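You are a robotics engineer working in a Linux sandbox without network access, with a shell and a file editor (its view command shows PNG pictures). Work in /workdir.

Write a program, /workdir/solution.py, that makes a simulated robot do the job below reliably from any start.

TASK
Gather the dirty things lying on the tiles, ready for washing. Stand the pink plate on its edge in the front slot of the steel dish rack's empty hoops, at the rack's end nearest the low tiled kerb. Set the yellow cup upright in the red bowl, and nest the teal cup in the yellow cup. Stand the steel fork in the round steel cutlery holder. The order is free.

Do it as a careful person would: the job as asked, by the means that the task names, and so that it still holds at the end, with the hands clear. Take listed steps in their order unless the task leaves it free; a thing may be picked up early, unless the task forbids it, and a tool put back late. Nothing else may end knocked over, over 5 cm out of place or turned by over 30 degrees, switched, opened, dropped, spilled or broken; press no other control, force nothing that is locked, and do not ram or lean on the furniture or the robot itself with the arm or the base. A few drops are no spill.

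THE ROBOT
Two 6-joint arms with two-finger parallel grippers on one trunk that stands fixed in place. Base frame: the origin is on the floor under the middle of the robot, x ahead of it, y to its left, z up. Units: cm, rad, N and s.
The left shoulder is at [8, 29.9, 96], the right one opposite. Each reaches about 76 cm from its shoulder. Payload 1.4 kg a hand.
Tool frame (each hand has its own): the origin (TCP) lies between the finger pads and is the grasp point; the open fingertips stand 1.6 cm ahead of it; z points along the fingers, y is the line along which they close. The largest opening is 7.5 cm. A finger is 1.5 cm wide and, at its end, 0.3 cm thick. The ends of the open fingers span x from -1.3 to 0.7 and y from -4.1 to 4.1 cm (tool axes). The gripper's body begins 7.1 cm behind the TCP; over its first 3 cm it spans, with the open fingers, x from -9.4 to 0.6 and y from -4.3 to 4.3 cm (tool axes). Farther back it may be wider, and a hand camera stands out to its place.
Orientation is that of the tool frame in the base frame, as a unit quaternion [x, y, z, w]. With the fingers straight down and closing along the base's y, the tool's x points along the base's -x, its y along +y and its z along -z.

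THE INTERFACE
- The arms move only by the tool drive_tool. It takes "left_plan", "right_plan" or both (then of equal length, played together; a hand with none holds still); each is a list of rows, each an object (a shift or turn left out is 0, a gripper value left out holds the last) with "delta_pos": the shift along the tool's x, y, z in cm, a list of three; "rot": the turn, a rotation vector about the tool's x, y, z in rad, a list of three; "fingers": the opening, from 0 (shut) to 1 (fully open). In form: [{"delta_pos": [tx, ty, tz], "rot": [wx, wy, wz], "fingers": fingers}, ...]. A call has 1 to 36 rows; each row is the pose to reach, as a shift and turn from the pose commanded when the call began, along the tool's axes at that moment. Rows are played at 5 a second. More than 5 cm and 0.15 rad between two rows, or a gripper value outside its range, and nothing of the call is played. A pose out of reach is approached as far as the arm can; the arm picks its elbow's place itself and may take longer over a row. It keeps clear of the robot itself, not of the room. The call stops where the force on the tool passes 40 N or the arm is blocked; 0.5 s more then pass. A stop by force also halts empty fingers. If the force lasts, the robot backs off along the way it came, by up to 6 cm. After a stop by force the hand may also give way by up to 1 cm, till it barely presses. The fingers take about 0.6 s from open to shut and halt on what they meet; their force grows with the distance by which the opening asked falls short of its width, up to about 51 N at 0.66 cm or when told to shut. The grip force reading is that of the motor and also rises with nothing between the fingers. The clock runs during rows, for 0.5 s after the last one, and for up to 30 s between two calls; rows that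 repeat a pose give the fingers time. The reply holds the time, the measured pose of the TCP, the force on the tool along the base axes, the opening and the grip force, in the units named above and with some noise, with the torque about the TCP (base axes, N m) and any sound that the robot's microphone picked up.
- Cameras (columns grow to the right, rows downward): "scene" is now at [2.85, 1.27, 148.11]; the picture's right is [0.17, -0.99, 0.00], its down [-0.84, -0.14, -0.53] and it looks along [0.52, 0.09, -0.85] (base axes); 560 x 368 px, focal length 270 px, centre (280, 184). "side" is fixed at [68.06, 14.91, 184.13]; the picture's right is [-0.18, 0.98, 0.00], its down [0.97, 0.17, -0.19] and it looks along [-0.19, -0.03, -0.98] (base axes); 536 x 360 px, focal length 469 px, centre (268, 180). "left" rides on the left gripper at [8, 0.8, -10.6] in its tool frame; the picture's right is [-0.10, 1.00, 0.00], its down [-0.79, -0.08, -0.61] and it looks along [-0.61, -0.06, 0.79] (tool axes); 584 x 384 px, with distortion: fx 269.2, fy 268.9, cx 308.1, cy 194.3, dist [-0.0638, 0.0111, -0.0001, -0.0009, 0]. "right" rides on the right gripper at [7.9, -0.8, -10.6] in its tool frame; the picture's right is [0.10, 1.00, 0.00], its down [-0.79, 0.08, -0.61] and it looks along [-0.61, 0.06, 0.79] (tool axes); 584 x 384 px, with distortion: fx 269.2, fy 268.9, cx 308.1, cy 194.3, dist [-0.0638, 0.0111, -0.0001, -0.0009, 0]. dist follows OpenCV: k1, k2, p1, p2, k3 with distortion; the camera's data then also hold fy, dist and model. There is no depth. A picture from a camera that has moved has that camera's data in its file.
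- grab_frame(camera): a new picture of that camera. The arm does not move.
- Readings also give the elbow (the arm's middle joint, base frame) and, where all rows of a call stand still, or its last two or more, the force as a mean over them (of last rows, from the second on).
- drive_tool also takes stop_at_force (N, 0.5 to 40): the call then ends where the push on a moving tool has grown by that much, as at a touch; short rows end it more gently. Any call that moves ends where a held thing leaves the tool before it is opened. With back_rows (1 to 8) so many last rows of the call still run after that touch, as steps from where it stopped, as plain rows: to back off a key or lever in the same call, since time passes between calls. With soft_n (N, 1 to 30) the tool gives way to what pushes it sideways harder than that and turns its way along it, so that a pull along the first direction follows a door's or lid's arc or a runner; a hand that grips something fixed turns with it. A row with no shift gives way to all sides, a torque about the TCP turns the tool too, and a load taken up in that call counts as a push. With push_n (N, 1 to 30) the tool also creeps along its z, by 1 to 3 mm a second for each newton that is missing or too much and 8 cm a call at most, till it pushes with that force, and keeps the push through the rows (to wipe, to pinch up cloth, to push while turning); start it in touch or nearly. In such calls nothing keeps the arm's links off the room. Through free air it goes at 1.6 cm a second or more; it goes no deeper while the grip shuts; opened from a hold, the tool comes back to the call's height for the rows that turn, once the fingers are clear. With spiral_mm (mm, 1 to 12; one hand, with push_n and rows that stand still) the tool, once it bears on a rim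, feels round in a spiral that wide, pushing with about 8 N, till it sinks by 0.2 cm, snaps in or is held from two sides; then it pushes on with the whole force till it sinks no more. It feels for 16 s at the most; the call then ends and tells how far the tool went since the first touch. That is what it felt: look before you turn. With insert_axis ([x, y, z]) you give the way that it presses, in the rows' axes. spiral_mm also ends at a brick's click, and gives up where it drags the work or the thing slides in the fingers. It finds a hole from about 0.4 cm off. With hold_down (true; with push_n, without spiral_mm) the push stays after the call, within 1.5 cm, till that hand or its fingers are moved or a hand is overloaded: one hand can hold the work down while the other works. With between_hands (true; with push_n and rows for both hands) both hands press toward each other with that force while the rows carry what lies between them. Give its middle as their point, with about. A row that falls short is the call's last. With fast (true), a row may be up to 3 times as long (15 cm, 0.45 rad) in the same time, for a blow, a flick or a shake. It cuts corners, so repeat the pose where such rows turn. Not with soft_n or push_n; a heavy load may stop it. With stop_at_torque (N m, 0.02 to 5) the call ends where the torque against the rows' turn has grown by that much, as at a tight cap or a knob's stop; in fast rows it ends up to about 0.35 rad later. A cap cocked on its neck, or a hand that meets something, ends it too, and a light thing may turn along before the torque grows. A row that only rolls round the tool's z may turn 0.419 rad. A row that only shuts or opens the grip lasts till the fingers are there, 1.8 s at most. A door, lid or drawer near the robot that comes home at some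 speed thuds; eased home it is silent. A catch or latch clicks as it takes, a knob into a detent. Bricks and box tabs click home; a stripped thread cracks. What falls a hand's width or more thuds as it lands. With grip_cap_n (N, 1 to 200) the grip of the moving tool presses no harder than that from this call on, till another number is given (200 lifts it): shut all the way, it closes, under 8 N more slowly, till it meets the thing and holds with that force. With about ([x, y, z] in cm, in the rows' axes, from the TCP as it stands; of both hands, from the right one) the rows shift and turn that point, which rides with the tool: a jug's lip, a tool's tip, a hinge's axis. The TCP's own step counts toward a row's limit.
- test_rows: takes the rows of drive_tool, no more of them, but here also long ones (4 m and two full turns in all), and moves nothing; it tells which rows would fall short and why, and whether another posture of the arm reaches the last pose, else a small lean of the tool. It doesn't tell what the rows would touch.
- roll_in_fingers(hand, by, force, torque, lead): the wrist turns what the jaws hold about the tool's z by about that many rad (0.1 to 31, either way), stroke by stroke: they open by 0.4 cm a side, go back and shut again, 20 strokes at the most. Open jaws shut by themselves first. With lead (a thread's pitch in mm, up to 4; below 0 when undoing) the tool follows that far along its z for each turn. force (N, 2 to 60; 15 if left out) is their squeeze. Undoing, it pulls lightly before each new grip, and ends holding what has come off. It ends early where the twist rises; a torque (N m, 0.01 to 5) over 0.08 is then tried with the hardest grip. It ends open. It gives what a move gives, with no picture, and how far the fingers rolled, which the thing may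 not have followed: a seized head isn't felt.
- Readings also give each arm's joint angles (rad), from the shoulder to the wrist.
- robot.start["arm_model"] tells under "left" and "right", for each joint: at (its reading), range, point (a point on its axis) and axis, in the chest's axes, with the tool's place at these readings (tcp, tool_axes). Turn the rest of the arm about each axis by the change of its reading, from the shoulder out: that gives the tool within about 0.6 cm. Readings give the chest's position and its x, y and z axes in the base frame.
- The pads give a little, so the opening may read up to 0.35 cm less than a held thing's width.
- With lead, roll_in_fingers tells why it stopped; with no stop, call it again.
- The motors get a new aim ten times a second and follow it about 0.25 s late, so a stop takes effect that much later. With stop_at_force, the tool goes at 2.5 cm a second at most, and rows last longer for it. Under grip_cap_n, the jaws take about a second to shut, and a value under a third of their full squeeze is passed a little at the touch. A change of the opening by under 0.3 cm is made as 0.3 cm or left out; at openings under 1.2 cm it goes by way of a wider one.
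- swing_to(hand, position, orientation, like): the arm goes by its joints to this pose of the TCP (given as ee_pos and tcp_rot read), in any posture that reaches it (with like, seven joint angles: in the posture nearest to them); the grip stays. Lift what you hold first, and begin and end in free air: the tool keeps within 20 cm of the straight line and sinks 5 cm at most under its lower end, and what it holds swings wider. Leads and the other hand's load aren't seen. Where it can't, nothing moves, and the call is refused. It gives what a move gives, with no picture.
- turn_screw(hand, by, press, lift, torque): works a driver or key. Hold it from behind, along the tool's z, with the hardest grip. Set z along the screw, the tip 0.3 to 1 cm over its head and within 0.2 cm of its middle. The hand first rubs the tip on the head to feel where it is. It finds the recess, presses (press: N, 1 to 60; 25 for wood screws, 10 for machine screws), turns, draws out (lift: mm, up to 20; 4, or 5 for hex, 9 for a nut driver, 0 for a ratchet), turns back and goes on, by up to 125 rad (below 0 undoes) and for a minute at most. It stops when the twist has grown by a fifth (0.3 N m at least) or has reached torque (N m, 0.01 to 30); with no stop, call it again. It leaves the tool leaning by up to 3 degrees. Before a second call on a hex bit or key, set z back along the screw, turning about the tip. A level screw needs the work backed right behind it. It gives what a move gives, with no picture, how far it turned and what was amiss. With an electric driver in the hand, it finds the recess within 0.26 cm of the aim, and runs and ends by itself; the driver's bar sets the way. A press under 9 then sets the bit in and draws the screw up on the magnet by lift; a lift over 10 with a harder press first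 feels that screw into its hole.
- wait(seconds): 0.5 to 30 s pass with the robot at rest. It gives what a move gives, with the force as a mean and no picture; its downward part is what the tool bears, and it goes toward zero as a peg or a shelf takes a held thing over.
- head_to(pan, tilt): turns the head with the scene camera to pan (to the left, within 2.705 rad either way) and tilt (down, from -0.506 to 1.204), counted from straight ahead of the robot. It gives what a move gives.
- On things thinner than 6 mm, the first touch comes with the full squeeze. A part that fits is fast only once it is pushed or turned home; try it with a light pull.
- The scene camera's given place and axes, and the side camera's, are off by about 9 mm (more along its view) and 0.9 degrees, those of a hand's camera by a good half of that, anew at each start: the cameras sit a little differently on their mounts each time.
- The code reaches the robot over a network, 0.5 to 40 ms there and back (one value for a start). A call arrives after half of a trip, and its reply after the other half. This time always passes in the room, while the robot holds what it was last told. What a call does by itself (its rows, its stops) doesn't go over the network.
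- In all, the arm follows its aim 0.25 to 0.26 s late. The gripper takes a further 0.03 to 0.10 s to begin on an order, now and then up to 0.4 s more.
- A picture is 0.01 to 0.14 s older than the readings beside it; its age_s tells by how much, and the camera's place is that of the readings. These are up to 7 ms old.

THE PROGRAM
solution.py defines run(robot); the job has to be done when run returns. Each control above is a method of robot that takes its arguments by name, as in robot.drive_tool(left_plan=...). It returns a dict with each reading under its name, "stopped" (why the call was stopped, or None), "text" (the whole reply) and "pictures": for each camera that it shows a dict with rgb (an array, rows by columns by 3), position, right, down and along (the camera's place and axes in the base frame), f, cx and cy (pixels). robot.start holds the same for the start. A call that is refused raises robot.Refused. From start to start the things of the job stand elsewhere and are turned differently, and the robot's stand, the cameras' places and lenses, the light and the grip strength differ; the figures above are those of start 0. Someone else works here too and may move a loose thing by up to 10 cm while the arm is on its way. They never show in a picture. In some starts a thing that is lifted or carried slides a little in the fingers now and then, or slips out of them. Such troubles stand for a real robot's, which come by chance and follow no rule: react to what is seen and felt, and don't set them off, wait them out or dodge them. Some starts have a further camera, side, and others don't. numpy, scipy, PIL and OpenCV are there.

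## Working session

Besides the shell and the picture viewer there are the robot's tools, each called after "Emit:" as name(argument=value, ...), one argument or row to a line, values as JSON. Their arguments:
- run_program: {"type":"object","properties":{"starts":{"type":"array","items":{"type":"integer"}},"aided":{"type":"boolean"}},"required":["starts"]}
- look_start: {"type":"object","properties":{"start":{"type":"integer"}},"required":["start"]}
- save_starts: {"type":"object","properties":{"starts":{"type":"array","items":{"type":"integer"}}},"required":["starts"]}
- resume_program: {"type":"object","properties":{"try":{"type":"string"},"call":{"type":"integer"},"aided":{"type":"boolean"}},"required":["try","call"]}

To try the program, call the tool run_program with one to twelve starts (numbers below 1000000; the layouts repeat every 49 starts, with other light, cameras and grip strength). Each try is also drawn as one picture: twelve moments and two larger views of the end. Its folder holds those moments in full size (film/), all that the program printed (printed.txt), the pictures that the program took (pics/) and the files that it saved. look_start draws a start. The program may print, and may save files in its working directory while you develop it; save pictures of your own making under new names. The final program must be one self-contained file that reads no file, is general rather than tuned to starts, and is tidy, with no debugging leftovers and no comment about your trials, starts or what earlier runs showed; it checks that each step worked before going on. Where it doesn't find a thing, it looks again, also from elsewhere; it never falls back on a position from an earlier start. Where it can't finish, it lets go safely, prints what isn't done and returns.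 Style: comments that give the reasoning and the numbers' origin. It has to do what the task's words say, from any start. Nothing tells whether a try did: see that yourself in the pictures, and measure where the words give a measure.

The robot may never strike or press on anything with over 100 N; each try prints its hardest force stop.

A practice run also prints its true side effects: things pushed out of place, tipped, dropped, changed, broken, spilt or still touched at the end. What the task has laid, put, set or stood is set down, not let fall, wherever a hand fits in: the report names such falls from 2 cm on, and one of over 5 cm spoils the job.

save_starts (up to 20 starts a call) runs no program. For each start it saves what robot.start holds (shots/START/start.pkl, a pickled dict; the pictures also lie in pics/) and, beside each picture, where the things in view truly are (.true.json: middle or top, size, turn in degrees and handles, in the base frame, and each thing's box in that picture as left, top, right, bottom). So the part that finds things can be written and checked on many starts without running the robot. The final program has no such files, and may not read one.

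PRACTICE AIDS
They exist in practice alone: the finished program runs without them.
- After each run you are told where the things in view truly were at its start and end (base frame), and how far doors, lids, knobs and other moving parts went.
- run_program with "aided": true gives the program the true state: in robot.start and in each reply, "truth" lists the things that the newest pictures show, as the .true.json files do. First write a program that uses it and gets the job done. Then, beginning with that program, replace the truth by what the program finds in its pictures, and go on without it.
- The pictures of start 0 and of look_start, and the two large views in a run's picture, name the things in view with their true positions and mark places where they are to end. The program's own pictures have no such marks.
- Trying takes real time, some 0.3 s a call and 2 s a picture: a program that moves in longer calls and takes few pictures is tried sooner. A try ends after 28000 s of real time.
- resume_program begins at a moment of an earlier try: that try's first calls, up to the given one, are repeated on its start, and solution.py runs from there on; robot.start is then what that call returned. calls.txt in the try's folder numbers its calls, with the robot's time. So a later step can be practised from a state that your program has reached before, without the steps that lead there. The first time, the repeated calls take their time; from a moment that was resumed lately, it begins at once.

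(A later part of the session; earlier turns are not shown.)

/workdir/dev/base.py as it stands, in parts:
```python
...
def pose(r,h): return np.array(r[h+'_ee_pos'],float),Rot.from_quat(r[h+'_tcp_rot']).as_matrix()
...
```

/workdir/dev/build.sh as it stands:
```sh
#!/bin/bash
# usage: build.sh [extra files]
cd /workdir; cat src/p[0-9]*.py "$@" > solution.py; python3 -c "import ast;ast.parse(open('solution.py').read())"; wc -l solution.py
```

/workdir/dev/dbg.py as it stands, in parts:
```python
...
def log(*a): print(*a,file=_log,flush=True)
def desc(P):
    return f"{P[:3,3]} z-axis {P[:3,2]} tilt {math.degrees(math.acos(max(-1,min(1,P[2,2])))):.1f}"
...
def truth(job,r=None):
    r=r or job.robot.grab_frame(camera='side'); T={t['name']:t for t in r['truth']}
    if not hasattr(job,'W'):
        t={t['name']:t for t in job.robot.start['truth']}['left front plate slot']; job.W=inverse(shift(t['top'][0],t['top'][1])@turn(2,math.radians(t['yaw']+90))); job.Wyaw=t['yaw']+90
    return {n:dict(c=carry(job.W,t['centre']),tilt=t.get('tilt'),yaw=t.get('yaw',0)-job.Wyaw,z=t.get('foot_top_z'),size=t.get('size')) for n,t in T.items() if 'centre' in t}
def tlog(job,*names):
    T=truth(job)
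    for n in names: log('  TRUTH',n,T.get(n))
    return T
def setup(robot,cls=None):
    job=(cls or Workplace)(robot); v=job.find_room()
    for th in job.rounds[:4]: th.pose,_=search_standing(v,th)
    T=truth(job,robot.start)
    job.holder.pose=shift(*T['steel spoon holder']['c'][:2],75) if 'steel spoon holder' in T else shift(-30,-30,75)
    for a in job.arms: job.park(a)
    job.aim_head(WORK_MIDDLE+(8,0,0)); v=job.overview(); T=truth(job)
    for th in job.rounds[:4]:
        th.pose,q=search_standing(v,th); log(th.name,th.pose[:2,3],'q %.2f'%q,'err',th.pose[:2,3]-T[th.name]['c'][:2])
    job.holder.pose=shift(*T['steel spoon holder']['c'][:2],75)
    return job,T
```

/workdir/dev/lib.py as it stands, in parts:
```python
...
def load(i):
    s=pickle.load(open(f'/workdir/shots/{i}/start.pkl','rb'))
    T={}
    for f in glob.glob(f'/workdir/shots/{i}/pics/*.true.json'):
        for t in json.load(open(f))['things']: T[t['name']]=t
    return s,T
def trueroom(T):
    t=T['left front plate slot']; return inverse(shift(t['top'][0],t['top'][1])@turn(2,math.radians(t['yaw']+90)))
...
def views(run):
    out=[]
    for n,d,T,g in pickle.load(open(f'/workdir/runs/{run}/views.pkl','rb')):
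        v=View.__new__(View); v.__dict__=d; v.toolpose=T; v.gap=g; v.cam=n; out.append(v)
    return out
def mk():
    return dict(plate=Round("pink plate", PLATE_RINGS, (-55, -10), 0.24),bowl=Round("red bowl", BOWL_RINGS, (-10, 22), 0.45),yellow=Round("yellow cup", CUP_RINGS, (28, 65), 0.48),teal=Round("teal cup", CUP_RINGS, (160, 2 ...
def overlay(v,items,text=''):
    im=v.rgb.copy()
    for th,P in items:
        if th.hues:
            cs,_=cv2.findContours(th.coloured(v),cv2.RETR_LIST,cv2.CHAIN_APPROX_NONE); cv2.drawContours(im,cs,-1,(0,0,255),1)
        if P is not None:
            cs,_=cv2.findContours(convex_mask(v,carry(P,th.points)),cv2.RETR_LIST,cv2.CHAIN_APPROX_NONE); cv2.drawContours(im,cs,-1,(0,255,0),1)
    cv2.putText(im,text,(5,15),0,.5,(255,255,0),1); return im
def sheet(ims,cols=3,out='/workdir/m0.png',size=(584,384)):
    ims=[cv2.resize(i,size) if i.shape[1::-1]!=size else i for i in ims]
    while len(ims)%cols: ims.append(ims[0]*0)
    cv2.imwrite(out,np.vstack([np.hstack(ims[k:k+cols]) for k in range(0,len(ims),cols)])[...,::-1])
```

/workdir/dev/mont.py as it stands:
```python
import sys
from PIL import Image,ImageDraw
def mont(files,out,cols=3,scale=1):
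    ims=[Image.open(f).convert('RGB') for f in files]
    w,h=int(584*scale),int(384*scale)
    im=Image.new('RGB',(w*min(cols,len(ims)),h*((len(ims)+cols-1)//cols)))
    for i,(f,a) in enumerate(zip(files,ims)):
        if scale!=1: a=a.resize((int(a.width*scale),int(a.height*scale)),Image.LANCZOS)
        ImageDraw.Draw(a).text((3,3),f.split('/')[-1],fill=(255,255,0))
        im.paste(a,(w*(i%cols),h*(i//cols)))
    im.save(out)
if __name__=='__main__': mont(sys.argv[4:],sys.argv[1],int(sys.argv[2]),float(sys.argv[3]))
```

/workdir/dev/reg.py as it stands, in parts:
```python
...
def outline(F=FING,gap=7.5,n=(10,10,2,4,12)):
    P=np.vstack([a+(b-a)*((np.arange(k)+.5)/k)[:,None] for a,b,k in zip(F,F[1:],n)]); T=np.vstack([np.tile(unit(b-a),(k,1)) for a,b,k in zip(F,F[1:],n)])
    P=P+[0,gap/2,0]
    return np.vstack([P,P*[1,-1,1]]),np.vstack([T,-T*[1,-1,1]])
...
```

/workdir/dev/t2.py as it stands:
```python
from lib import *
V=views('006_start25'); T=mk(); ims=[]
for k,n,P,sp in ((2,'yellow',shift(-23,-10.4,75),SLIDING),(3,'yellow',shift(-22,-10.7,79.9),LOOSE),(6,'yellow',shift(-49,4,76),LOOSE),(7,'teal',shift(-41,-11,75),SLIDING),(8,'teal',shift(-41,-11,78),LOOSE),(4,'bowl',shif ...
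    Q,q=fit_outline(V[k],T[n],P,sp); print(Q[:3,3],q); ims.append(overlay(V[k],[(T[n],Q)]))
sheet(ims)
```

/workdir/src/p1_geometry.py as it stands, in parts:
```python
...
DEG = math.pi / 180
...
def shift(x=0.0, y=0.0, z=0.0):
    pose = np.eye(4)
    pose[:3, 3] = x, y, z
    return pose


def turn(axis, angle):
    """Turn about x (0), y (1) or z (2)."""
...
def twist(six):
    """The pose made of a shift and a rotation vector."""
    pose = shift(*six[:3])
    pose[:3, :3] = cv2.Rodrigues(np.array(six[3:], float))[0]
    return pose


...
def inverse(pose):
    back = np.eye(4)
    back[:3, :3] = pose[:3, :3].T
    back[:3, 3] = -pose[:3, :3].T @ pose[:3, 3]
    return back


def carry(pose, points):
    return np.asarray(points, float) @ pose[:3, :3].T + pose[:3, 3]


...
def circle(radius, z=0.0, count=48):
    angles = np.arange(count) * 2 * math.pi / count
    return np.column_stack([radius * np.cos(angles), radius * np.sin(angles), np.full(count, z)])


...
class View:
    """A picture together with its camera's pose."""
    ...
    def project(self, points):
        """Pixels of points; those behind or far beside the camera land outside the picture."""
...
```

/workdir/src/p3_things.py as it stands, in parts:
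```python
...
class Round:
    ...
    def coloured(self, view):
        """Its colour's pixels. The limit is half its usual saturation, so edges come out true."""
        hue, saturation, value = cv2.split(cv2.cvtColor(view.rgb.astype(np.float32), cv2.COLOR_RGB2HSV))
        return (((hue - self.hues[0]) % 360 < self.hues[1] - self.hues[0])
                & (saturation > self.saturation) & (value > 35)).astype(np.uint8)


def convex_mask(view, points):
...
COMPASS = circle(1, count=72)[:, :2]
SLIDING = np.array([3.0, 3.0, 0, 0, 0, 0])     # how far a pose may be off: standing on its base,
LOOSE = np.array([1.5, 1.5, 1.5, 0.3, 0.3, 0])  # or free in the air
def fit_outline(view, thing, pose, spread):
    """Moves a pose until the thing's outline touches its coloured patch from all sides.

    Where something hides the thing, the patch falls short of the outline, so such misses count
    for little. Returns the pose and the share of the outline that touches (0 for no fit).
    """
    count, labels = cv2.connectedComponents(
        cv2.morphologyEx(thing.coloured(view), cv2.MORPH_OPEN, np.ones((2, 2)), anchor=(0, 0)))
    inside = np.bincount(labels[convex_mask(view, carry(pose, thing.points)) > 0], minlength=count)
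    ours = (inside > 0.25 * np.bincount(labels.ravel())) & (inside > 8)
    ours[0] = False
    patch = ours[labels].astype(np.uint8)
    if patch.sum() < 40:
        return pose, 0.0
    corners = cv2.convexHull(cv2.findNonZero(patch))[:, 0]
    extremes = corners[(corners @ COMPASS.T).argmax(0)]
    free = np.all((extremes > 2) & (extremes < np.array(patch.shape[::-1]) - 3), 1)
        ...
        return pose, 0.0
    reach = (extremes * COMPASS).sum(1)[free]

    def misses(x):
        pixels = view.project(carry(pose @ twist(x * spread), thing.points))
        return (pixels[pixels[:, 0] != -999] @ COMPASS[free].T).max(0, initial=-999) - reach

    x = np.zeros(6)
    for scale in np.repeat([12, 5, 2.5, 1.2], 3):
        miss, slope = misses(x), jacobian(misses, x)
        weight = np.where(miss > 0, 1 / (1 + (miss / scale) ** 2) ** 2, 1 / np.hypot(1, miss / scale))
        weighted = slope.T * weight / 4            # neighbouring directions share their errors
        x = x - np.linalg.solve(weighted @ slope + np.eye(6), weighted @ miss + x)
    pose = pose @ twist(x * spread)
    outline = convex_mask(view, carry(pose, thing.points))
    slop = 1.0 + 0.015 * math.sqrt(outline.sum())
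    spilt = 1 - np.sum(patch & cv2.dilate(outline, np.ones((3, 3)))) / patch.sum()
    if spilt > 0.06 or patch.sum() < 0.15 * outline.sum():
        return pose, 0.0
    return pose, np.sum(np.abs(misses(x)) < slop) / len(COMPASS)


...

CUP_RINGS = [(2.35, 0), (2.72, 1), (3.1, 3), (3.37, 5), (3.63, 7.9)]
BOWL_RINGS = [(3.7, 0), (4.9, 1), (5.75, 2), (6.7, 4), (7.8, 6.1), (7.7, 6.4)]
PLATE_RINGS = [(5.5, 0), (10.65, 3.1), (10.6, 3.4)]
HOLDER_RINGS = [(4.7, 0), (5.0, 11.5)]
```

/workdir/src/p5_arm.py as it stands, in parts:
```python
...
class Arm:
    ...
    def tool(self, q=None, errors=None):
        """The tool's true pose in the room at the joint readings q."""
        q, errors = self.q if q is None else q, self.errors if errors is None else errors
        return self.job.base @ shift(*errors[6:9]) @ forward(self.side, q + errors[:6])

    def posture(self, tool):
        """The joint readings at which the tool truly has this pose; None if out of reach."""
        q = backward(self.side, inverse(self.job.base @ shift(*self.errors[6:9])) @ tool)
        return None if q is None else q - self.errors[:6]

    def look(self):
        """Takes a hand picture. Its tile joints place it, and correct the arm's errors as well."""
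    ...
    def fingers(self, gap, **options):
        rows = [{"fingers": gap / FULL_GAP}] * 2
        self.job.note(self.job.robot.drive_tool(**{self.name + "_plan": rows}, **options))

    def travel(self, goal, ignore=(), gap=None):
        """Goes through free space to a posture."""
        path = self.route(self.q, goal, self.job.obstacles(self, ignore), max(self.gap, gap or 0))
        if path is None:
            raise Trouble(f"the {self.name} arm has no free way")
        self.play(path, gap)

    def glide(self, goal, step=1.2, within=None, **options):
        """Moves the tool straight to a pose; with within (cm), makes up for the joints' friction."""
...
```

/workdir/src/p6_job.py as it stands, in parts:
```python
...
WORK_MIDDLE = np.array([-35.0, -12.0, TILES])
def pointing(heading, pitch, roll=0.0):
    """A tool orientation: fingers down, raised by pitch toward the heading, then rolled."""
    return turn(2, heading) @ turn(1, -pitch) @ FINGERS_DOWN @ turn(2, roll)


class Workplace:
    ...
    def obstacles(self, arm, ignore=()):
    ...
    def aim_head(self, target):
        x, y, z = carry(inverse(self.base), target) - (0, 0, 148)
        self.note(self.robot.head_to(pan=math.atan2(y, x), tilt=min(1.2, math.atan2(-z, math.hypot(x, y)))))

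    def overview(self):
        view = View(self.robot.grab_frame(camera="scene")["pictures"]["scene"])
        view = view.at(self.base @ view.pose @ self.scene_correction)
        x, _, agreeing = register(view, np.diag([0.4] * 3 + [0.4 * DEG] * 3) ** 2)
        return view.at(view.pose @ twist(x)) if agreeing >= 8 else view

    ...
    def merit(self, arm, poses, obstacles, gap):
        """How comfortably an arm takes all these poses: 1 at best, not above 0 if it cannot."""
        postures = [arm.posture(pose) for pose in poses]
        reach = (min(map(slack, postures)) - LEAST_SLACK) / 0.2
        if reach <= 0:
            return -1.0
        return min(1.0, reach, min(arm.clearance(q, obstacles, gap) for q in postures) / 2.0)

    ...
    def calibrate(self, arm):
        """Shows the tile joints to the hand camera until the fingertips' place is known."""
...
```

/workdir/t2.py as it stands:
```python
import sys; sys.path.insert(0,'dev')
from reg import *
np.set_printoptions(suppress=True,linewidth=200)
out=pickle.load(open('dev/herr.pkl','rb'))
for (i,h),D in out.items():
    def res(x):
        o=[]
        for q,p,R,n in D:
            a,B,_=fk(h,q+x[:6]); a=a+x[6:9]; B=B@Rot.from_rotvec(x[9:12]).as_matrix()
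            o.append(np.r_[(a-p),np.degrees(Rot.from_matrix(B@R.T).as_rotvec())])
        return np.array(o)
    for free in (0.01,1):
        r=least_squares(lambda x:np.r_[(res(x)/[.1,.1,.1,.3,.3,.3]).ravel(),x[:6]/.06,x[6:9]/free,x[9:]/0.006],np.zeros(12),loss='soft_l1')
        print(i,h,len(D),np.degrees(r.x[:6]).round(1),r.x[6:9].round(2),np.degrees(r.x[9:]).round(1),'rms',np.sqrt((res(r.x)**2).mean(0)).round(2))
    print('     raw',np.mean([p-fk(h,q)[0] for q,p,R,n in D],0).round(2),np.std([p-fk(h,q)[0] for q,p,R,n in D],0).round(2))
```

View /workdir/m0.png

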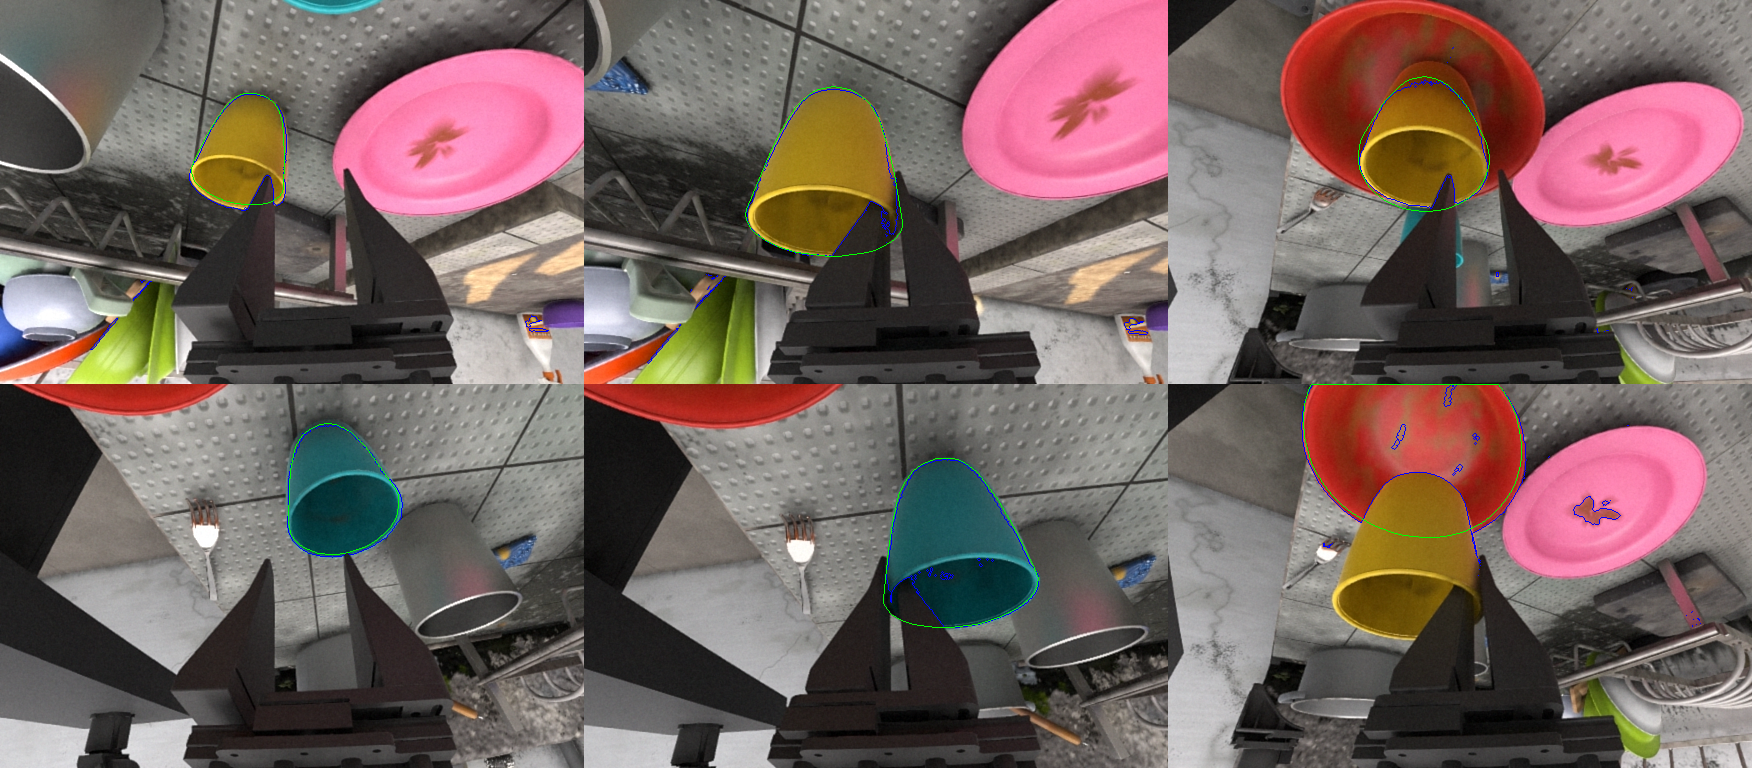

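```bash
cd /workdir/dev; cat > t_shape2.py <<'EOF'
from lib import *
S=pickle.load(open('hv.pkl','rb')); TH=mk()
def mkv(d): v=View.__new__(View); v.__dict__=d; return v
V6=views('006_start25')
def data(th,extra=()):
    out=[]
    L=[(mkv(d),shift(*carry(trueroom(T),T[th.name]['centre'])[:2],75)) for o,T in S for c,d,t in o]+list(extra)
    for v,P0 in L:
        P,q=fit_outline(v,th,P0,SLIDING)
        if q<.15: continue
        m=cv2.morphologyEx(th.coloured(v),cv2.MORPH_OPEN,np.ones((3,3)))&cv2.dilate(convex_mask(v,carry(P,th.points)),np.ones((11,11)))
        c=cv2.convexHull(cv2.findNonZero(m))[:,0]; e=c[(c@COMPASS.T).argmax(0)]; free=np.all((e>2)&(e<np.array([581,381])),1)
        sc=v.focal[0]/np.linalg.norm(P[:3,3]+[0,0,3]-v.pose[:3,3])
        if free.sum()>40 and sc>6: out.append((v,P,free,(e*COMPASS).sum(1)[free],sc))
    return out
def fit(th,rings,mask,extra=()):
    D=data(th,extra); r0=np.array(rings,float); mask=np.array(mask,bool); n=mask.sum()
    def res(x):
        r=r0.copy(); r[mask]+=x[:n]; pts=np.vstack([circle(*k) for k in r]); out=[x[:n]*.3]
        for i,(v,P,free,reach,sc) in enumerate(D):
            d=x[n+3*i:n+3*i+3]; out+= [((v.project(carry(shift(*d)@P,pts))@COMPASS[free].T).max(0)-reach)/sc/.08,[d[2]/.03]]
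        return np.concatenate(out)
    s=least_squares(res,np.zeros(n+3*len(D)),loss='soft_l1',max_nfev=15); s=least_squares(res,s.x,loss='cauchy',max_nfev=15); r=r0.copy(); r[mask]+=s.x[:n]
    print(th.name,len(D),r.round(2).tolist(),np.percentile(np.abs(s.fun)*.08,[50,75,90]))
fit(TH['yellow'],[(2.3,0),(2.72,1),(3.1,3),(3.37,5),(3.55,7),(3.7,7.9)],[(1,0)]*5+[(1,1)],[(V6[2],shift(-23,-10.4,75))])
fit(TH['teal'],[(2.3,0),(2.72,1),(3.1,3),(3.37,5),(3.55,7),(3.7,7.9)],[(1,0)]*5+[(1,1)],[(V6[k],shift(-41,-11,75)) for k in (1,7)])
fit(TH['bowl'],[(3.7,0),(4.9,1),(5.75,2),(6.7,4),(7.8,6.3)],[(1,0)]*4+[(1,1)],[(V6[k],shift(-49.3,4,75)) for k in (5,6,10,11)])
fit(TH['plate'],[(5.5,0),(10.65,3.3)],[(0,0),(1,1)],[(V6[k],shift(-29.1,7.2,75)) for k in (2,3,4,5,6)])
EOF
python3 t_shape2.py
```

```text
yellow cup 37 [[2.43, 0.0], [2.79, 1.0], [3.21, 3.0], [3.47, 5.0], [3.55, 7.0], [3.7, 8.06]] [0.04 0.1  0.38]
teal cup 43 [[2.51, 0.0], [2.84, 1.0], [3.22, 3.0], [3.48, 5.0], [3.55, 7.0], [3.77, 8.08]] [0.04 0.08 0.23]
red bowl 24 [[3.7, 0.0], [5.37, 1.0], [6.03, 2.0], [6.7, 4.0], [7.95, 6.57]] [0.03 0.07 0.2 ]
pink plate 43 [[5.5, 0.0], [10.89, 3.44]] [0.05 0.12 0.44]
```

```bash
cd /workdir/src; python3 - <<'EOF'
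s=open('p3_things.py').read()
a=s.index('CUP_RINGS = '); b=s.index('HOLDER_RINGS')
s=s[:a]+'''CUP_RINGS = [(2.45, 0), (2.8, 1), (3.2, 3), (3.45, 5), (3.72, 8.05)]
BOWL_RINGS = [(3.7, 0), (5.2, 1), (6.0, 2), (6.7, 4), (7.9, 6.5)]
PLATE_RINGS = [(5.5, 0), (10.8, 3.3), (10.75, 3.45)]
'''+s[b:]
s=s.replace('''    count, labels = cv2.connectedComponents(
        cv2.morphologyEx(thing.coloured(view), cv2.MORPH_OPEN, np.ones((2, 2)), anchor=(0, 0)))
''','''    count, labels = cv2.connectedComponents(thing.coloured(view))
''')
s=s.replace('''        return (((hue - self.hues[0]) % 360 < self.hues[1] - self.hues[0])
                & (saturation > self.saturation) & (value > 35)).astype(np.uint8)
''','''        mask = (((hue - self.hues[0]) % 360 < self.hues[1] - self.hues[0])
                & (saturation > self.saturation) & (value > 35)).astype(np.uint8)
        return cv2.morphologyEx(mask, cv2.MORPH_OPEN, cv2.getStructuringElement(cv2.MORPH_CROSS, (3, 3)))
''')
s=s.replace("slop = 1.0 + 0.015 * math.sqrt(outline.sum())","slop = 1.0 + 0.15 * view.focal[0] / np.linalg.norm(pose[:3, 3] - view.pose[:3, 3])")
s=s.replace("np.repeat([12, 5, 2.5, 1.2], 3)","np.repeat([20, 8, 4, 2], 3)")
s=s.replace("cv2.dilate(outline, np.ones((3, 3)))","cv2.dilate(outline, np.ones((5, 5)))")
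open('p3_things.py','w').write(s)
EOF
cd ../dev; python3 t2.py; cat > e_plate1.py <<'EOF'

def plategrip(az,roll,alpha,depth,lift=.3,swing=0):
    return turn(2,az*DEG)@shift(10.7,0,3.2)@pointing(math.pi,(90-alpha)*DEG)@shift(x=-lift)@turn(2,roll*DEG)@turn(1,swing*DEG)@shift(z=depth-1.6)
def run(robot):
    job,T=setup(robot); arm=job.arms[0]; pl=job.plate; job.calibrate(arm)
    for alpha,depth,swing in ((25,2.4,0),(25,3.3,0),(28,4.0,0),(40,2.4,0)):
        o=job.obstacles(arm,[pl])
        m,az,roll=max((job.merit(arm,[shift(z=1.5)@pl.pose@plategrip(az,roll,alpha,d,swing=swing) for d in (depth,-2)],o,3),az,roll) for az in range(0,360,10) for roll in (90,-90))
        log('GRIP',alpha,depth,m,az,roll)
        G=lambda d:pl.pose@plategrip(az,roll,alpha,d,swing=swing)
        arm.travel(arm.posture(shift(z=1.5)@G(-3)),gap=3)
        P,q=fit_outline(arm.look(),pl,pl.pose,SLIDING); log('refit',P[:3,3]-pl.pose[:3,3],q); pl.pose=P
        arm.glide(G(-1.2),within=.2); arm.glide(G(depth),step=.8); arm.look(); tlog(job,pl.name)
        arm.fingers(0,grip_cap_n=200); tlog(job,pl.name); arm.look(); T0=arm.tool()
        arm.glide(shift(z=6)@T0)
        P,q=fit_outline(arm.look(),pl,arm.tool()@inverse(T0)@pl.pose,LOOSE); held=inverse(arm.tool())@P
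        log('in hand',desc(P),q,'held',held[:3,3],held[:3,2],'angle %.1f'%(math.asin(held[2,2])/DEG)); tlog(job,pl.name)
        # put back level
        put=pl.pose@inverse(held); arm.glide(shift(z=1.5)@put,within=.3); arm.glide(put); tlog(job,pl.name); arm.fingers(3); arm.glide(shift(z=.3)@arm.tool()@shift(z=-6)); arm.glide(shift(z=3)@arm.tool())
        P,q=fit_outline(arm.look(),pl,pl.pose,SLIDING); log('refit',P[:3,3]-pl.pose[:3,3],q); pl.pose=P
EOF
./build.sh dev/dbg.py dev/e_plate1.py
```

```text
[-23.26 -10.49  75.  ] 0.6388888888888888
[-22.66 -10.86  81.4 ] 0.19444444444444445
[-48.52   2.22  76.35] 0.3472222222222222
[-40.93 -11.72  75.  ] 0.19444444444444445
[-41.23 -11.33  78.36] 0.1111111111111111
[-49.62   3.88  75.  ] 0.1527777777777778
913 solution.py
```

Emit:
run_program(
  starts=[1],
  aided=true,
)

```text
start 1: the program crashed; ended at 10 s after 5 calls; force stops 0; side effects: none; picture: runs/007_start1/film.png
truly, at the start (base frame, cm): pink plate middle [49.1, 15.3, 76.7], turned -1.0 degrees; left front plate slot top [75.4, 11.5, 84.5], turned -86.0 degrees; yellow cup middle [49.0, -10.8, 79.0], turned -73.0 degrees; dirty bowl top [24.5, 21.1, 76.0], turned 96.0 degrees; teal cup middle [38.6, -5.5, 79.0], turned 5.0 degrees; dirty cup top [49.0, -10.8, 75.6], turned -73.0 degrees; fork middle [24.9, -14.4, 76.1], turned 134.0 degrees; spoon holder top [47.0, -23.2, 75.4], turned 1.0 degrees; steel spoon holder middle [47.0, -23.2, 80.8], turned 1.0 degrees; red bowl middle [24.5, 21.1, 78.2], turned 96.0 degrees; steel wok turner middle [53.0, -49.5, 85.1], turned -153.0 degrees; big wash pot middle [44.5, -53.9, 81.3], turned -99.0 degrees; blue scouring sponge middle [62.0, -20.8, 75.9]; small white bowl middle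 [77.3, -14.0, 92.6], turned 15.0 degrees; mint green pan middle [76.0, -13.5, 88.8], turned 157.0 degrees
truly, at the end (base frame, cm): pink plate middle [49.1, 15.3, 76.7], turned -1.0 degrees; left front plate slot top [75.4, 11.5, 84.5], turned -86.0 degrees; yellow cup middle [49.0, -10.8, 79.0], turned -73.0 degrees; dirty bowl top [24.5, 21.1, 76.0], turned 96.0 degrees; teal cup middle [38.6, -5.5, 79.0], turned 5.0 degrees; dirty cup top [49.0, -10.8, 75.6], turned -73.0 degrees; fork middle [24.9, -14.4, 76.1], turned 134.0 degrees; spoon holder top [47.0, -23.2, 75.4], turned 1.0 degrees; red bowl middle [24.5, 21.1, 78.2], turned 96.0 degrees; big wash pot middle [44.5, -53.9, 81.3], turned -99.0 degrees; steel wok turner middle [53.0, -49.5, 85.1], turned -153.0 degrees
Traceback (most recent call last):
  File "solution.py", line 898, in run
    job,T=setup(robot); arm=job.arms[0]; pl=job.plate; job.calibrate(arm)
          ~~~~~^^^^^^^
  File "solution.py", line 892, in setup
    job.holder.pose=shift(*T['steel spoon holder']['c'][:2],75)
                           ~^^^^^^^^^^^^^^^^^^^^^^
KeyError: 'steel spoon holder'
```

```bash
cd /workdir/dev; python3 - <<'EOF'
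s=open('dbg.py').read()
s=s.replace("    job.aim_head(WORK_MIDDLE+(8,0,0)); v=job.overview(); T=truth(job)","    job.aim_head(WORK_MIDDLE+(8,0,0)); v=job.overview(); T={**T,**truth(job,job.robot.grab_frame(camera='scene'))}")
open('dbg.py','w').write(s)
EOF
./build.sh dev/dbg.py dev/e_plate1.py
cat > t2.py <<'EOF'
from lib import *
V=views('006_start25'); T=mk(); ims=[]
for k,n,P,sp in ((2,'yellow',shift(-23,-10.4,75),SLIDING),(3,'yellow',shift(-22,-10.7,79.9),LOOSE),(1,'teal',shift(-41,-11,75),SLIDING),(7,'teal',shift(-41,-11,75),SLIDING),(8,'teal',shift(-41,-11,78),LOOSE),(4,'bowl',shift(-49.3,4,75),SLIDING)):
    Q,q=fit_outline(V[k],T[n],P,sp); print(Q[:3,3],q); im=overlay(V[k],[(T[n],Q)]); c=V[k].project(Q[:3,3]+[0,0,4]); ims.append(cv2.resize(cv2.getRectSubPix(im,(292,192),tuple(c)),(584,384),interpolation=cv2.INTER_NEAREST))
sheet(ims)
EOF
python3 t2.py
```

```text
913 solution.py
[-23.26 -10.49  75.  ] 0.6388888888888888
[-22.66 -10.86  81.4 ] 0.19444444444444445
[-40.91 -11.63  75.  ] 0.2638888888888889
[-40.93 -11.72  75.  ] 0.19444444444444445
[-41.23 -11.33  78.36] 0.1111111111111111
[-49.62   3.88  75.  ] 0.1527777777777778
```

Emit:
run_program(
  starts=[1],
  aided=true,
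)

```text
start 1: the program ran to its end; ended at 80 s after 94 calls; force stops 0; side effects: dirty plate is still touched; picture: runs/008_start1/film.png
truly, at the start (base frame, cm): pink plate middle [49.1, 15.3, 76.7], turned -1.0 degrees; left front plate slot top [75.4, 11.5, 84.5], turned -86.0 degrees; yellow cup middle [49.0, -10.8, 79.0], turned -73.0 degrees; dirty bowl top [24.5, 21.1, 76.0], turned 96.0 degrees; teal cup middle [38.6, -5.5, 79.0], turned 5.0 degrees; dirty cup top [49.0, -10.8, 75.6], turned -73.0 degrees; fork middle [24.9, -14.4, 76.1], turned 134.0 degrees; spoon holder top [47.0, -23.2, 75.4], turned 1.0 degrees; steel spoon holder middle [47.0, -23.2, 80.8], turned 1.0 degrees; red bowl middle [24.5, 21.1, 78.2], turned 96.0 degrees; steel wok turner middle [53.0, -49.5, 85.1], turned -153.0 degrees; big wash pot middle [44.5, -53.9, 81.3], turned -99.0 degrees; blue scouring sponge middle [62.0, -20.8, 75.9]; small white bowl middle [77.3, -14.0, 92.6], turned 15.0 degrees; mint green pan middle [76.0, -13.5, 88.8], turned 157.0 degrees
truly, at the end (base frame, cm): pink plate middle [42.4, 16.1, 77.8], turned -9.0 degrees; left front plate slot top [75.4, 11.5, 84.5], turned -86.0 degrees; yellow cup middle [49.0, -10.8, 79.0], turned -73.0 degrees; dirty bowl top [24.5, 21.1, 76.0], turned 96.0 degrees; teal cup middle [38.6, -5.5, 79.0], turned 5.0 degrees; dirty cup top [49.0, -10.8, 75.6], turned -73.0 degrees; fork middle [24.9, -14.4, 76.1], turned 134.0 degrees; spoon holder top [47.0, -23.2, 75.4], turned 1.0 degrees; red bowl middle [24.5, 21.1, 78.2], turned 96.0 degrees; steel spoon holder middle [47.0, -23.2, 80.8], turned 1.0 degrees; big wash pot middle [44.5, -53.9, 81.3], turned -99.0 degrees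; steel wok turner middle [53.0, -49.5, 85.1], turned -153.0 degrees; blue scouring sponge middle [62.0, -20.8, 75.9]
```

View /workdir/m0.png

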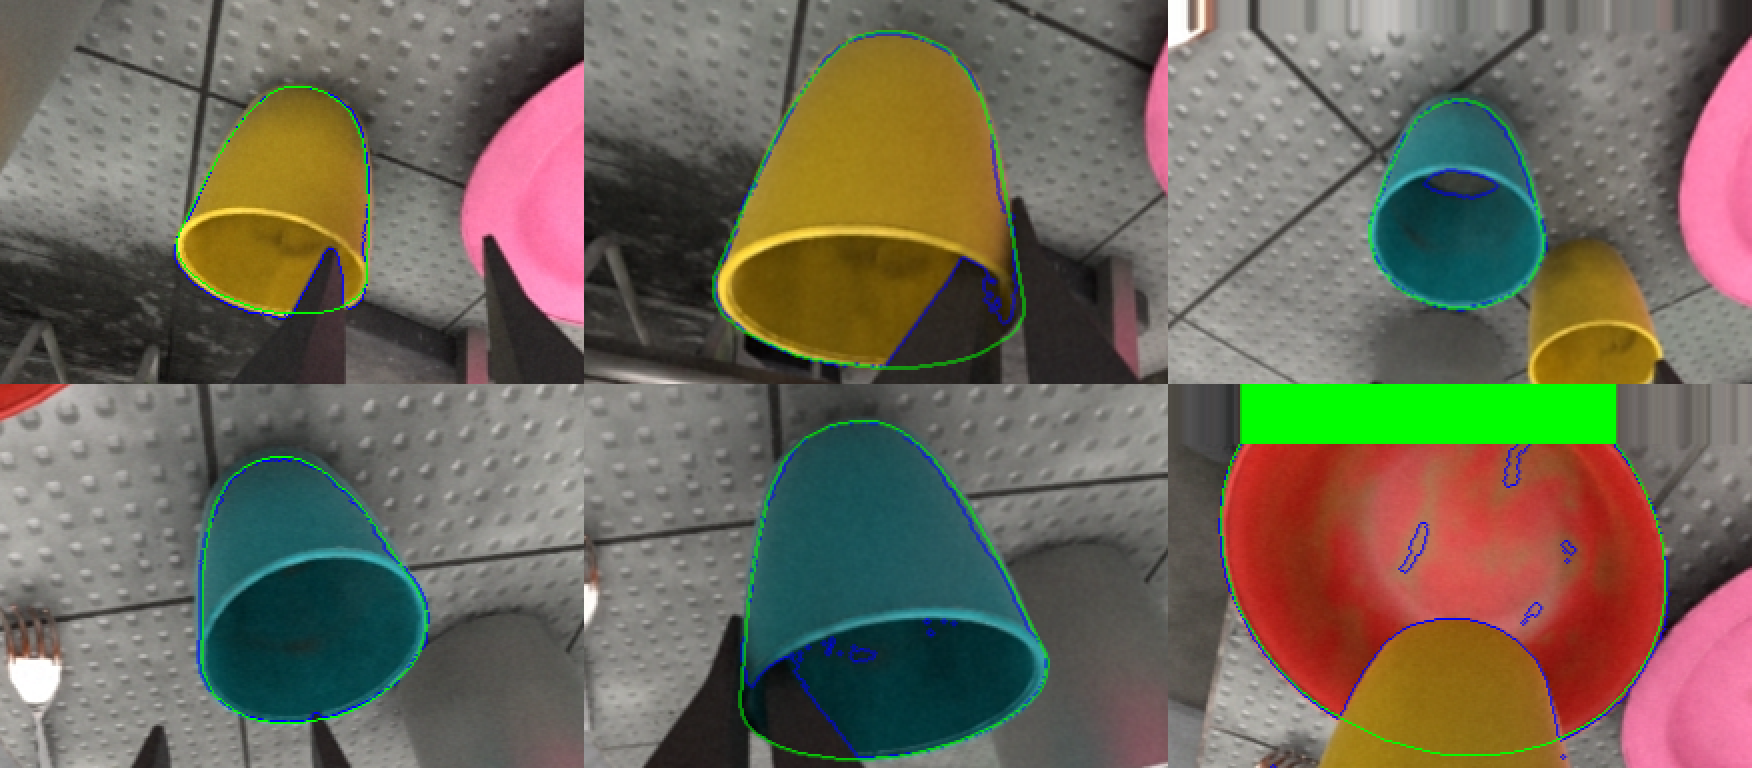

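```bash
cd /workdir; python3 - <<'EOF'
s=open('src/p3_things.py').read()
s=s.replace('''    pose = pose @ twist(x * spread)
    outline''','''    miss, pose = misses(x), pose @ twist(x * spread)
    outline''').replace("np.sum(np.abs(misses(x)) < slop)","np.sum(np.abs(miss) < slop)")
open('src/p3_things.py','w').write(s)
for f in ('src/p6_job.py','dev/lib.py'):
    s=open(f).read().replace("(160, 205), 0.4)","(160, 205), 0.28)").replace("(28, 65), 0.48)","(26, 65), 0.42)"); open(f,'w').write(s)
EOF
cd dev; python3 t2.py; cd ..; cut -c1-200 runs/008_start1/log.txt;  python3 dev/mont.py m0.png 4 .8 $(ls runs/008_start1/pics/*_left.png | tail -20)
```

```text
[-23.31 -10.49  75.  ] 0.6527777777777778
[-22.71 -10.87  81.41] 0.7777777777777778
[-41.02 -11.52  75.  ] 0.9444444444444444
[-40.99 -11.49  75.  ] 0.9305555555555556
[-41.25 -11.18  78.47] 0.7916666666666666
[-49.62   3.88  75.  ] 0.5833333333333334
   t=5.0 left 15 rows at [-59.6   43.36 102.15] err [0.13 0.3  0.02] 0.5 deg F [1.7 1.6 1.8] gap 7.5 0.1 slack 0.09  
   t=9.1 right 17 rows at [-68.43 -55.63 102.05] err [-0.11  0.14 -0.08] 0.7 deg F [-0.6  4.8 -3.8] gap 7.5 0.1 slack 0.09  
  overview 0
pink plate [-26.03   5.85] q 0.85 err [-0.06  0.22]
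red bowl [-50.13  13.44] q 0.22 err [-0.02  0.31]
yellow cup [-27.99 -20.2 ] q 0.79 err [-0.1   0.21]
teal cup [-37.98 -14.2 ] q 0.44 err [-0.08  0.19]
   t=16.3 left 27 rows at [-41.92  -7.06  94.05] err [0.06 0.03 0.47] 0.9 deg F [-0.5 -0.1  0.5] gap 7.5 0.1 slack 0.52  
  look 1 left sd 0.24
GRIP 25 2.4 0.13921569454231397 200 90
   t=19.9 left 13 rows at [-39.58   0.42  81.95] err [ 0.31 -0.39  0.03] 1.1 deg F [-1.5  2.5  3.2] gap 2.99 0.0 slack 0.41  
  look 2 left sd 0.21
refit [ 0.03 -0.29  0.  ] 0.19444444444444445
   t=21.1 left 3 rows at [-38.4    0.86  79.69] err [-0.08 -0.21  0.04] 0.5 deg F [-0.1 -0.3  1.5] gap 2.99 0.1 slack 0.40  
   t=21.8 left 1 rows at [-38.4    1.08  79.55] err [-0.08  0.01 -0.1 ] 0.5 deg F [-0.1  0.  -0.4] gap 2.99 0.1 slack 0.40  
   t=23.3 left 5 rows at [-35.17   2.49  78.45] err [0.09 0.3  0.31] 1.0 deg F [-2.1 -1.6  1.8] gap 2.99 0.1 slack 0.42  
  look 3 left sd 0.23
  TRUTH pink plate {'c': array([-25.97,   5.63,  76.7 ]), 'tilt': 0, 'yaw': -5.0, 'z': [75.0, 78.5], 'size': [21.4, 20.9, 3.5]}
   t=24.5 fingers 0 -> 0.31 58.5 [-34.9    2.49  79.27] F [-0.3  0.7  3.4]  
  TRUTH pink plate {'c': array([-25.86,   5.82,  77.1 ]), 'tilt': 4, 'yaw': -5.0, 'z': [74.5, 79.7], 'size': [21.4, 20.9, 3.5]}
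  look 4 left sd 0.17
   t=26.1 left 5 rows at [-34.97   2.64  83.34] err [-0.06  0.11 -1.98] 4.2 deg F [ 0.4 -2.9 -3. ] gap 0.26 58.4 slack 0.43  
  look 5 left sd 0.14
in hand [-22.47   5.06  79.93] z-axis [-0.33 -0.12  0.94] tilt 20.5 0.06944444444444445 held [-2.15  2.35 12.79] [ 0.02  0.7  -0.72] angle -45.8
  TRUTH pink plate {'c': array([-26.06,   5.73,  80.  ]), 'tilt': 10, 'yaw': -7.0, 'z': [76.1, 83.9], 'size': [21.4, 20.9, 3.5]}
   t=28.3 left 8 rows at [-36.09   3.6   84.98] err [0.5  0.05 0.9 ] 2.7 deg F [-1.1 -0.2 -0.8] gap 0.26 58.3 slack 0.74  
   t=29.0 left 1 rows at [-36.2    3.48  84.85] err [ 0.39 -0.07  0.77] 2.2 deg F [0.1 0.2 0.8] gap 0.26 58.1 slack 0.75  
   t=29.7 left 1 rows at [-36.17   3.43  84.85] err [ 0.42 -0.12  0.77] 1.9 deg F [ 0.5 -1.9  2.8] gap 0.26 58.0 slack 0.75  
   t=30.4 left 1 rows at [-36.19   3.44  84.79] err [ 0.4  -0.12  0.71] 1.6 deg F [-1.  -0.1  4.3] gap 0.26 58.1 slack 0.76  
   t=31.4 left 2 rows at [-36.39   3.39  84.11] err [ 0.2  -0.16  1.53] 2.3 deg F [-3.   1.7 11.9] gap 0.27 58.1 slack 0.74  
  TRUTH pink plate {'c': array([-28.62,   6.41,  78.9 ]), 'tilt': 25, 'yaw': -8.0, 'z': [71.4, 86.3], 'size': [21.4, 20.9, 3.5]}
   t=32.5 fingers 3 -> 2.99 0.0 [-38.51   3.53  80.47] F [-0.6 -0.8  1.3]  
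   t=34.2 left 6 rows at [-41.97   2.56  84.77] err [-0.11  0.48 -0.76] 1.4 deg F [ 0.5  0.8 -2.4] gap 2.98 0.0 slack 0.88  
   t=35.3 left 3 rows at [-42.04   2.61  87.78] err [-0.06  0.05  0.01] 0.2 deg F [ 1.6 -0.5 -2. ] gap 2.98 0.0 slack 0.84  
  look 6 left sd 0.14
refit [-3.81  1.15  0.  ] 0.027777777777777776
GRIP 25 3.3 0.07154426632933197 210 90
   t=37.0 left 5 rows at [-42.49  -0.95  82.67] err [ 0.09 -0.29  0.75] 1.6 deg F [1.3 4.4 3.6] gap 2.98 0.1 slack 0.43  
  look 7 left sd 0.13
refit [ 0.24 -0.25  0.  ] 0.1388888888888889
   t=38.4 left 3 rows at [-40.95  -0.44  79.7 ] err [-0.03 -0.35  0.05] 0.6 deg F [0.3 5.  2. ] gap 2.98 0.0 slack 0.41  
   t=39.1 left 1 rows at [-40.93  -0.21  79.63] err [-0.01 -0.12 -0.03] 0.1 deg F [-0.4 -0.8  0.1] gap 2.98 0.0 slack 0.41  
   t=40.9 left 6 rows at [-37.29   2.09  77.7 ] err [ 0.09  0.14 -0.06] 0.4 deg F [-0.1 -0.9  0.3] gap 2.98 0.1 slack 0.39  
  look 8 left sd 0.12
  TRUTH pink plate {'c': array([-29.82,   6.5 ,  76.7 ]), 'tilt': 0, 'yaw': -11.0, 'z': [75.0, 78.5], 'size': [21.4, 20.9, 3.5]}
   t=42.0 fingers 0 -> 0.65 58.4 [-37.25   2.16  77.72] F [-0.6 -0.9  1.6]  
  TRUTH pink plate {'c': array([-29.82,   6.5 ,  77.1 ]), 'tilt': 4, 'yaw': -11.0, 'z': [74.4, 79.8], 'size': [21.4, 20.9, 3.5]}
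  look 9 left sd 0.11
   t=43.6 left 5 rows at [-37.29   2.24  83.03] err [-0.04  0.08 -0.68] 0.6 deg F [ 1.2 -6.5 -4.1] gap 0.65 58.5 slack 0.38  
  look 10 left sd 0.10
in hand [-29.38   6.81  80.73] z-axis [-0.06 -0.04  1.  ] tilt 4.5 0.18055555555555555 held [0.   1.73 9.26] [ 0.01  0.87 -0.49] angle -29.1
  TRUTH pink plate {'c': array([-29.91,   6.6 ,  82.3 ]), 'tilt': 4, 'yaw': -11.0, 'z': [79.7, 85.0], 'size': [21.4, 20.9, 3.5]}
   t=44.9 left 3 rows at [-37.3    1.78  80.2 ] err [ 0.   -0.21  0.7 ] 0.9 deg F [-0.6  0.1  1.3] gap 0.65 57.8 slack 0.47  
   t=45.6 left 1 rows at [-37.32   2.19  79.41] err [-0.02  0.2  -0.08] 0.4 deg F [-3.4  4.9  3.2] gap 0.65 58.1 slack 0.47  
   t=46.5 left 2 rows at [-37.24   2.12  78.15] err [0.06 0.13 0.16] 0.3 deg F [-0.6  4.   1.6] gap 0.65 58.3 slack 0.46  
  TRUTH pink plate {'c': array([-29.92,   6.5 ,  76.9 ]), 'tilt': 1, 'yaw': -11.0, 'z': [74.9, 78.8], 'size': [21.4, 20.9, 3.5]}
   t=47.6 fingers 3 -> 3.04 0.2 [-37.3    2.11  78.05] F [-0.6  2.4  1.2]  
   t=49.3 left 6 rows at [-41.69  -0.28  80.73] err [ 0.13  0.27 -0.53] 1.3 deg F [ 2.1 -2.2 -2.5] gap 3.04 0.1 slack 0.47  
   t=50.5 left 3 rows at [-41.83  -0.21  83.65] err [-0.14  0.07 -0.08] 0.2 deg F [ 1.2  0.8 -3.3] gap 3.04 0.2 slack 0.47  
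  look 11 left sd 0.10
refit [-0.07 -0.05  0.  ] 0.18055555555555555
GRIP 28 4.0 0.09822049501488483 210 90
   t=51.2 left 1 rows at [-42.12  -1.26  82.94] err [ 0.18 -0.36  0.81] 1.5 deg F [1.1 4.7 2.3] gap 3.04 0.1 slack 0.47  
  look 12 left sd 0.10
refit [-0.13  0.01  0.  ] 0.20833333333333334
   t=52.6 left 3 rows at [-41.25  -0.42  79.66] err [-0.21 -0.32 -0.12] 0.6 deg F [ 0.2 -3.6 -0.6] gap 3.04 0.1 slack 0.46  
   t=53.4 left 1 rows at [-41.     0.01  79.63] err [ 0.05  0.11 -0.15] 0.2 deg F [ 0.2 -0.3 -0.8] gap 3.04 0.1 slack 0.46  
   t=55.3 left 7 rows at [-36.98   2.13  77.59] err [ 0.09 -0.06  0.26] 0.3 deg F [ 0.  -1.3  0. ] gap 3.04 0.1 slack 0.44  
  look 13 left sd 0.09
  TRUTH pink plate {'c': array([-29.92,   6.5 ,  76.7 ]), 'tilt': 0, 'yaw': -11.0, 'z': [75.0, 78.5], 'size': [21.4, 20.9, 3.5]}
   t=56.5 fingers 0 -> 0.78 58.0 [-36.86   2.04  77.66] F [-1.2 -1.3  1.4]  
  TRUTH pink plate {'c': array([-29.82,   6.5 ,  77.3 ]), 'tilt': 4, 'yaw': -11.0, 'z': [74.6, 80.0], 'size': [21.4, 20.9, 3.5]}
  look 14 left sd 0.09
   t=58.1 left 5 rows at [-37.13   2.51  82.59] err [-0.27  0.47 -1.07] 1.8 deg F [ 0.4 -1.7 -3.5] gap 0.78 58.0 slack 0.43  
  look 15 left sd 0.09
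in hand [-29.7    7.2   80.55] z-axis [-0.04 -0.09  1.  ] tilt 5.4 0.2777777777777778 held [0.35 2.23 8.73] [-0.03  0.85 -0.53] angle -31.7
  TRUTH pink plate {'c': array([-30.09,   6.92,  82.2 ]), 'tilt': 5, 'yaw': -11.0, 'z': [79.4, 84.9], 'size': [21.4, 20.9, 3.5]}
   t=59.3 left 3 rows at [-36.97   1.42  80.07] err [ 0.13 -0.5   0.87] 1.2 deg F [ 0.8 -2.3 -0.6] gap 0.78 57.6 slack 0.51  
   t=60.0 left 1 rows at [-37.03   1.96  79.13] err [ 0.07  0.04 -0.07] 0.6 deg F [-0.5 -2.7  0.3] gap 0.78 58.1 slack 0.51  
   t=60.9 left 2 rows at [-37.05   2.07  77.83] err [0.05 0.15 0.13] 0.4 deg F [-0.7 -0.7 -0.1] gap 0.78 58.1 slack 0.50  
  TRUTH pink plate {'c': array([-30.02,   6.51,  76.8 ]), 'tilt': 1, 'yaw': -11.0, 'z': [74.9, 78.8], 'size': [21.4, 20.9, 3.5]}
   t=62.0 fingers 3 -> 2.99 0.0 [-36.96   1.97  77.77] F [-0.5 -0.7  0.1]  
   t=63.8 left 6 rows at [-41.66   0.18  80.57] err [-0.19  0.65 -0.63] 2.0 deg F [ 1.   3.3 -1. ] gap 2.99 0.0 slack 0.51  
   t=64.9 left 3 rows at [-41.68   0.13  83.51] err [-0.03 -0.05 -0.05] 0.2 deg F [ 0.9  0.9 -2. ] gap 2.99 0.1 slack 0.51  
  look 16 left sd 0.09
refit [-0.04  0.09  0.  ] 0.375
GRIP 40 2.4 0.9562020814503143 200 90
   t=66.3 left 4 rows at [-42.84   1.31  83.28] err [ 0.15 -0.4   0.39] 0.8 deg F [ 0.5 -2.4  0.6] gap 2.99 0.0 slack 0.64  
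  look 17 left sd 0.09
refit [-0.12  0.11  0.  ] 0.4166666666666667
   t=67.5 left 3 rows at [-41.79   2.06  80.8 ] err [ 0.02 -0.23  0.57] 1.5 deg F [-1.3 -0.5  3. ] gap 2.99 0.1 slack 0.65  
   t=68.2 left 1 rows at [-41.9    2.51  80.16] err [-0.09  0.22 -0.07] 0.6 deg F [-2.7  3.4  4.3] gap 2.99 0.1 slack 0.66  
   t=68.9 left 1 rows at [-41.87   2.43  80.1 ] err [-0.06  0.14 -0.12] 0.6 deg F [-2.6  4.9  2.4] gap 2.99 0.1 slack 0.66  
   t=70.4 left 5 rows at [-39.21   3.05  78.03] err [ 0.01 -0.19  0.11] 0.4 deg F [-1.2  0.2  1.4] gap 2.99 0.0 slack 0.67  
  look 18 left sd 0.09
  TRUTH pink plate {'c': array([-30.03,   6.41,  76.7 ]), 'tilt': 0, 'yaw': -11.0, 'z': [75.0, 78.5], 'size': [21.4, 20.9, 3.5]}
   t=71.6 fingers 0 -> 0.32 58.1 [-37.76   3.27  80.54] F [-1.1 -0.9  5.2]  
  TRUTH pink plate {'c': array([-29.11,   6.55,  77.7 ]), 'tilt': 10, 'yaw': -13.0, 'z': [73.4, 82.0], 'size': [21.4, 20.9, 3.5]}
  look 19 left sd 0.09
   t=73.2 left 5 rows at [-38.12   3.71  83.54] err [-0.37  0.43 -2.99] 7.9 deg F [-0.5 -0.5 -3. ] gap 0.26 58.0 slack 0.65  
  look 20 left sd 0.09
in hand [-28.68   5.64  75.37] z-axis [0.28 0.12 0.95] tilt 17.6 0.09722222222222222 held [-1.61 -0.42 12.53] [ 0.02  0.93 -0.36] angle -21.1
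  TRUTH pink plate {'c': array([-30.23,   6.32,  78.6 ]), 'tilt': 22, 'yaw': -16.0, 'z': [71.6, 85.7], 'size': [21.4, 20.9, 3.5]}
   t=75.3 left 7 rows at [-41.54   3.59  81.11] err [-0.34 -0.17 -0.31] 3.7 deg F [-0.3  1.7 -0.8] gap 0.24 57.7 slack 0.38  
   t=76.2 left 2 rows at [-41.16   3.56  81.46] err [ 0.05 -0.21  0.04] 0.9 deg F [ 0.  -1.6  0.7] gap 0.24 57.7 slack 0.32  
   t=77.1 left 2 rows at [-41.22   3.86  79.97] err [-0.01  0.09  0.05] 0.4 deg F [-0.7  3.3  1.1] gap 0.24 58.2 slack 0.31  
  TRUTH pink plate {'c': array([-32.29,   6.97,  77.8 ]), 'tilt': 5, 'yaw': -13.0, 'z': [75.1, 80.6], 'size': [21.4, 20.9, 3.5]}
   t=78.2 fingers 3 -> 3.04 0.3 [-41.22   3.87  80.05] F [-0.6  2.   1.9]  
   t=79.2 left 6 rows at [-41.95   3.44  80.34] err [ 4.48  1.7  -2.11] 0.1 deg F [-0.8 -3.  -1.7] gap 3.04 0.2 slack 0.31  ["left hand out of reach, approached as far as the arm can: row 2 (row 2: th
   t=80.3 left 3 rows at [-41.96   3.51  82.95] err [-0.02  0.07 -0.38] 0.5 deg F [ 0.5 -2.9 -3.7] gap 3.04 0.3 slack 0.31  
  look 21 left sd 0.09
refit [-0.15 -1.83  0.  ] 0.013888888888888888
```

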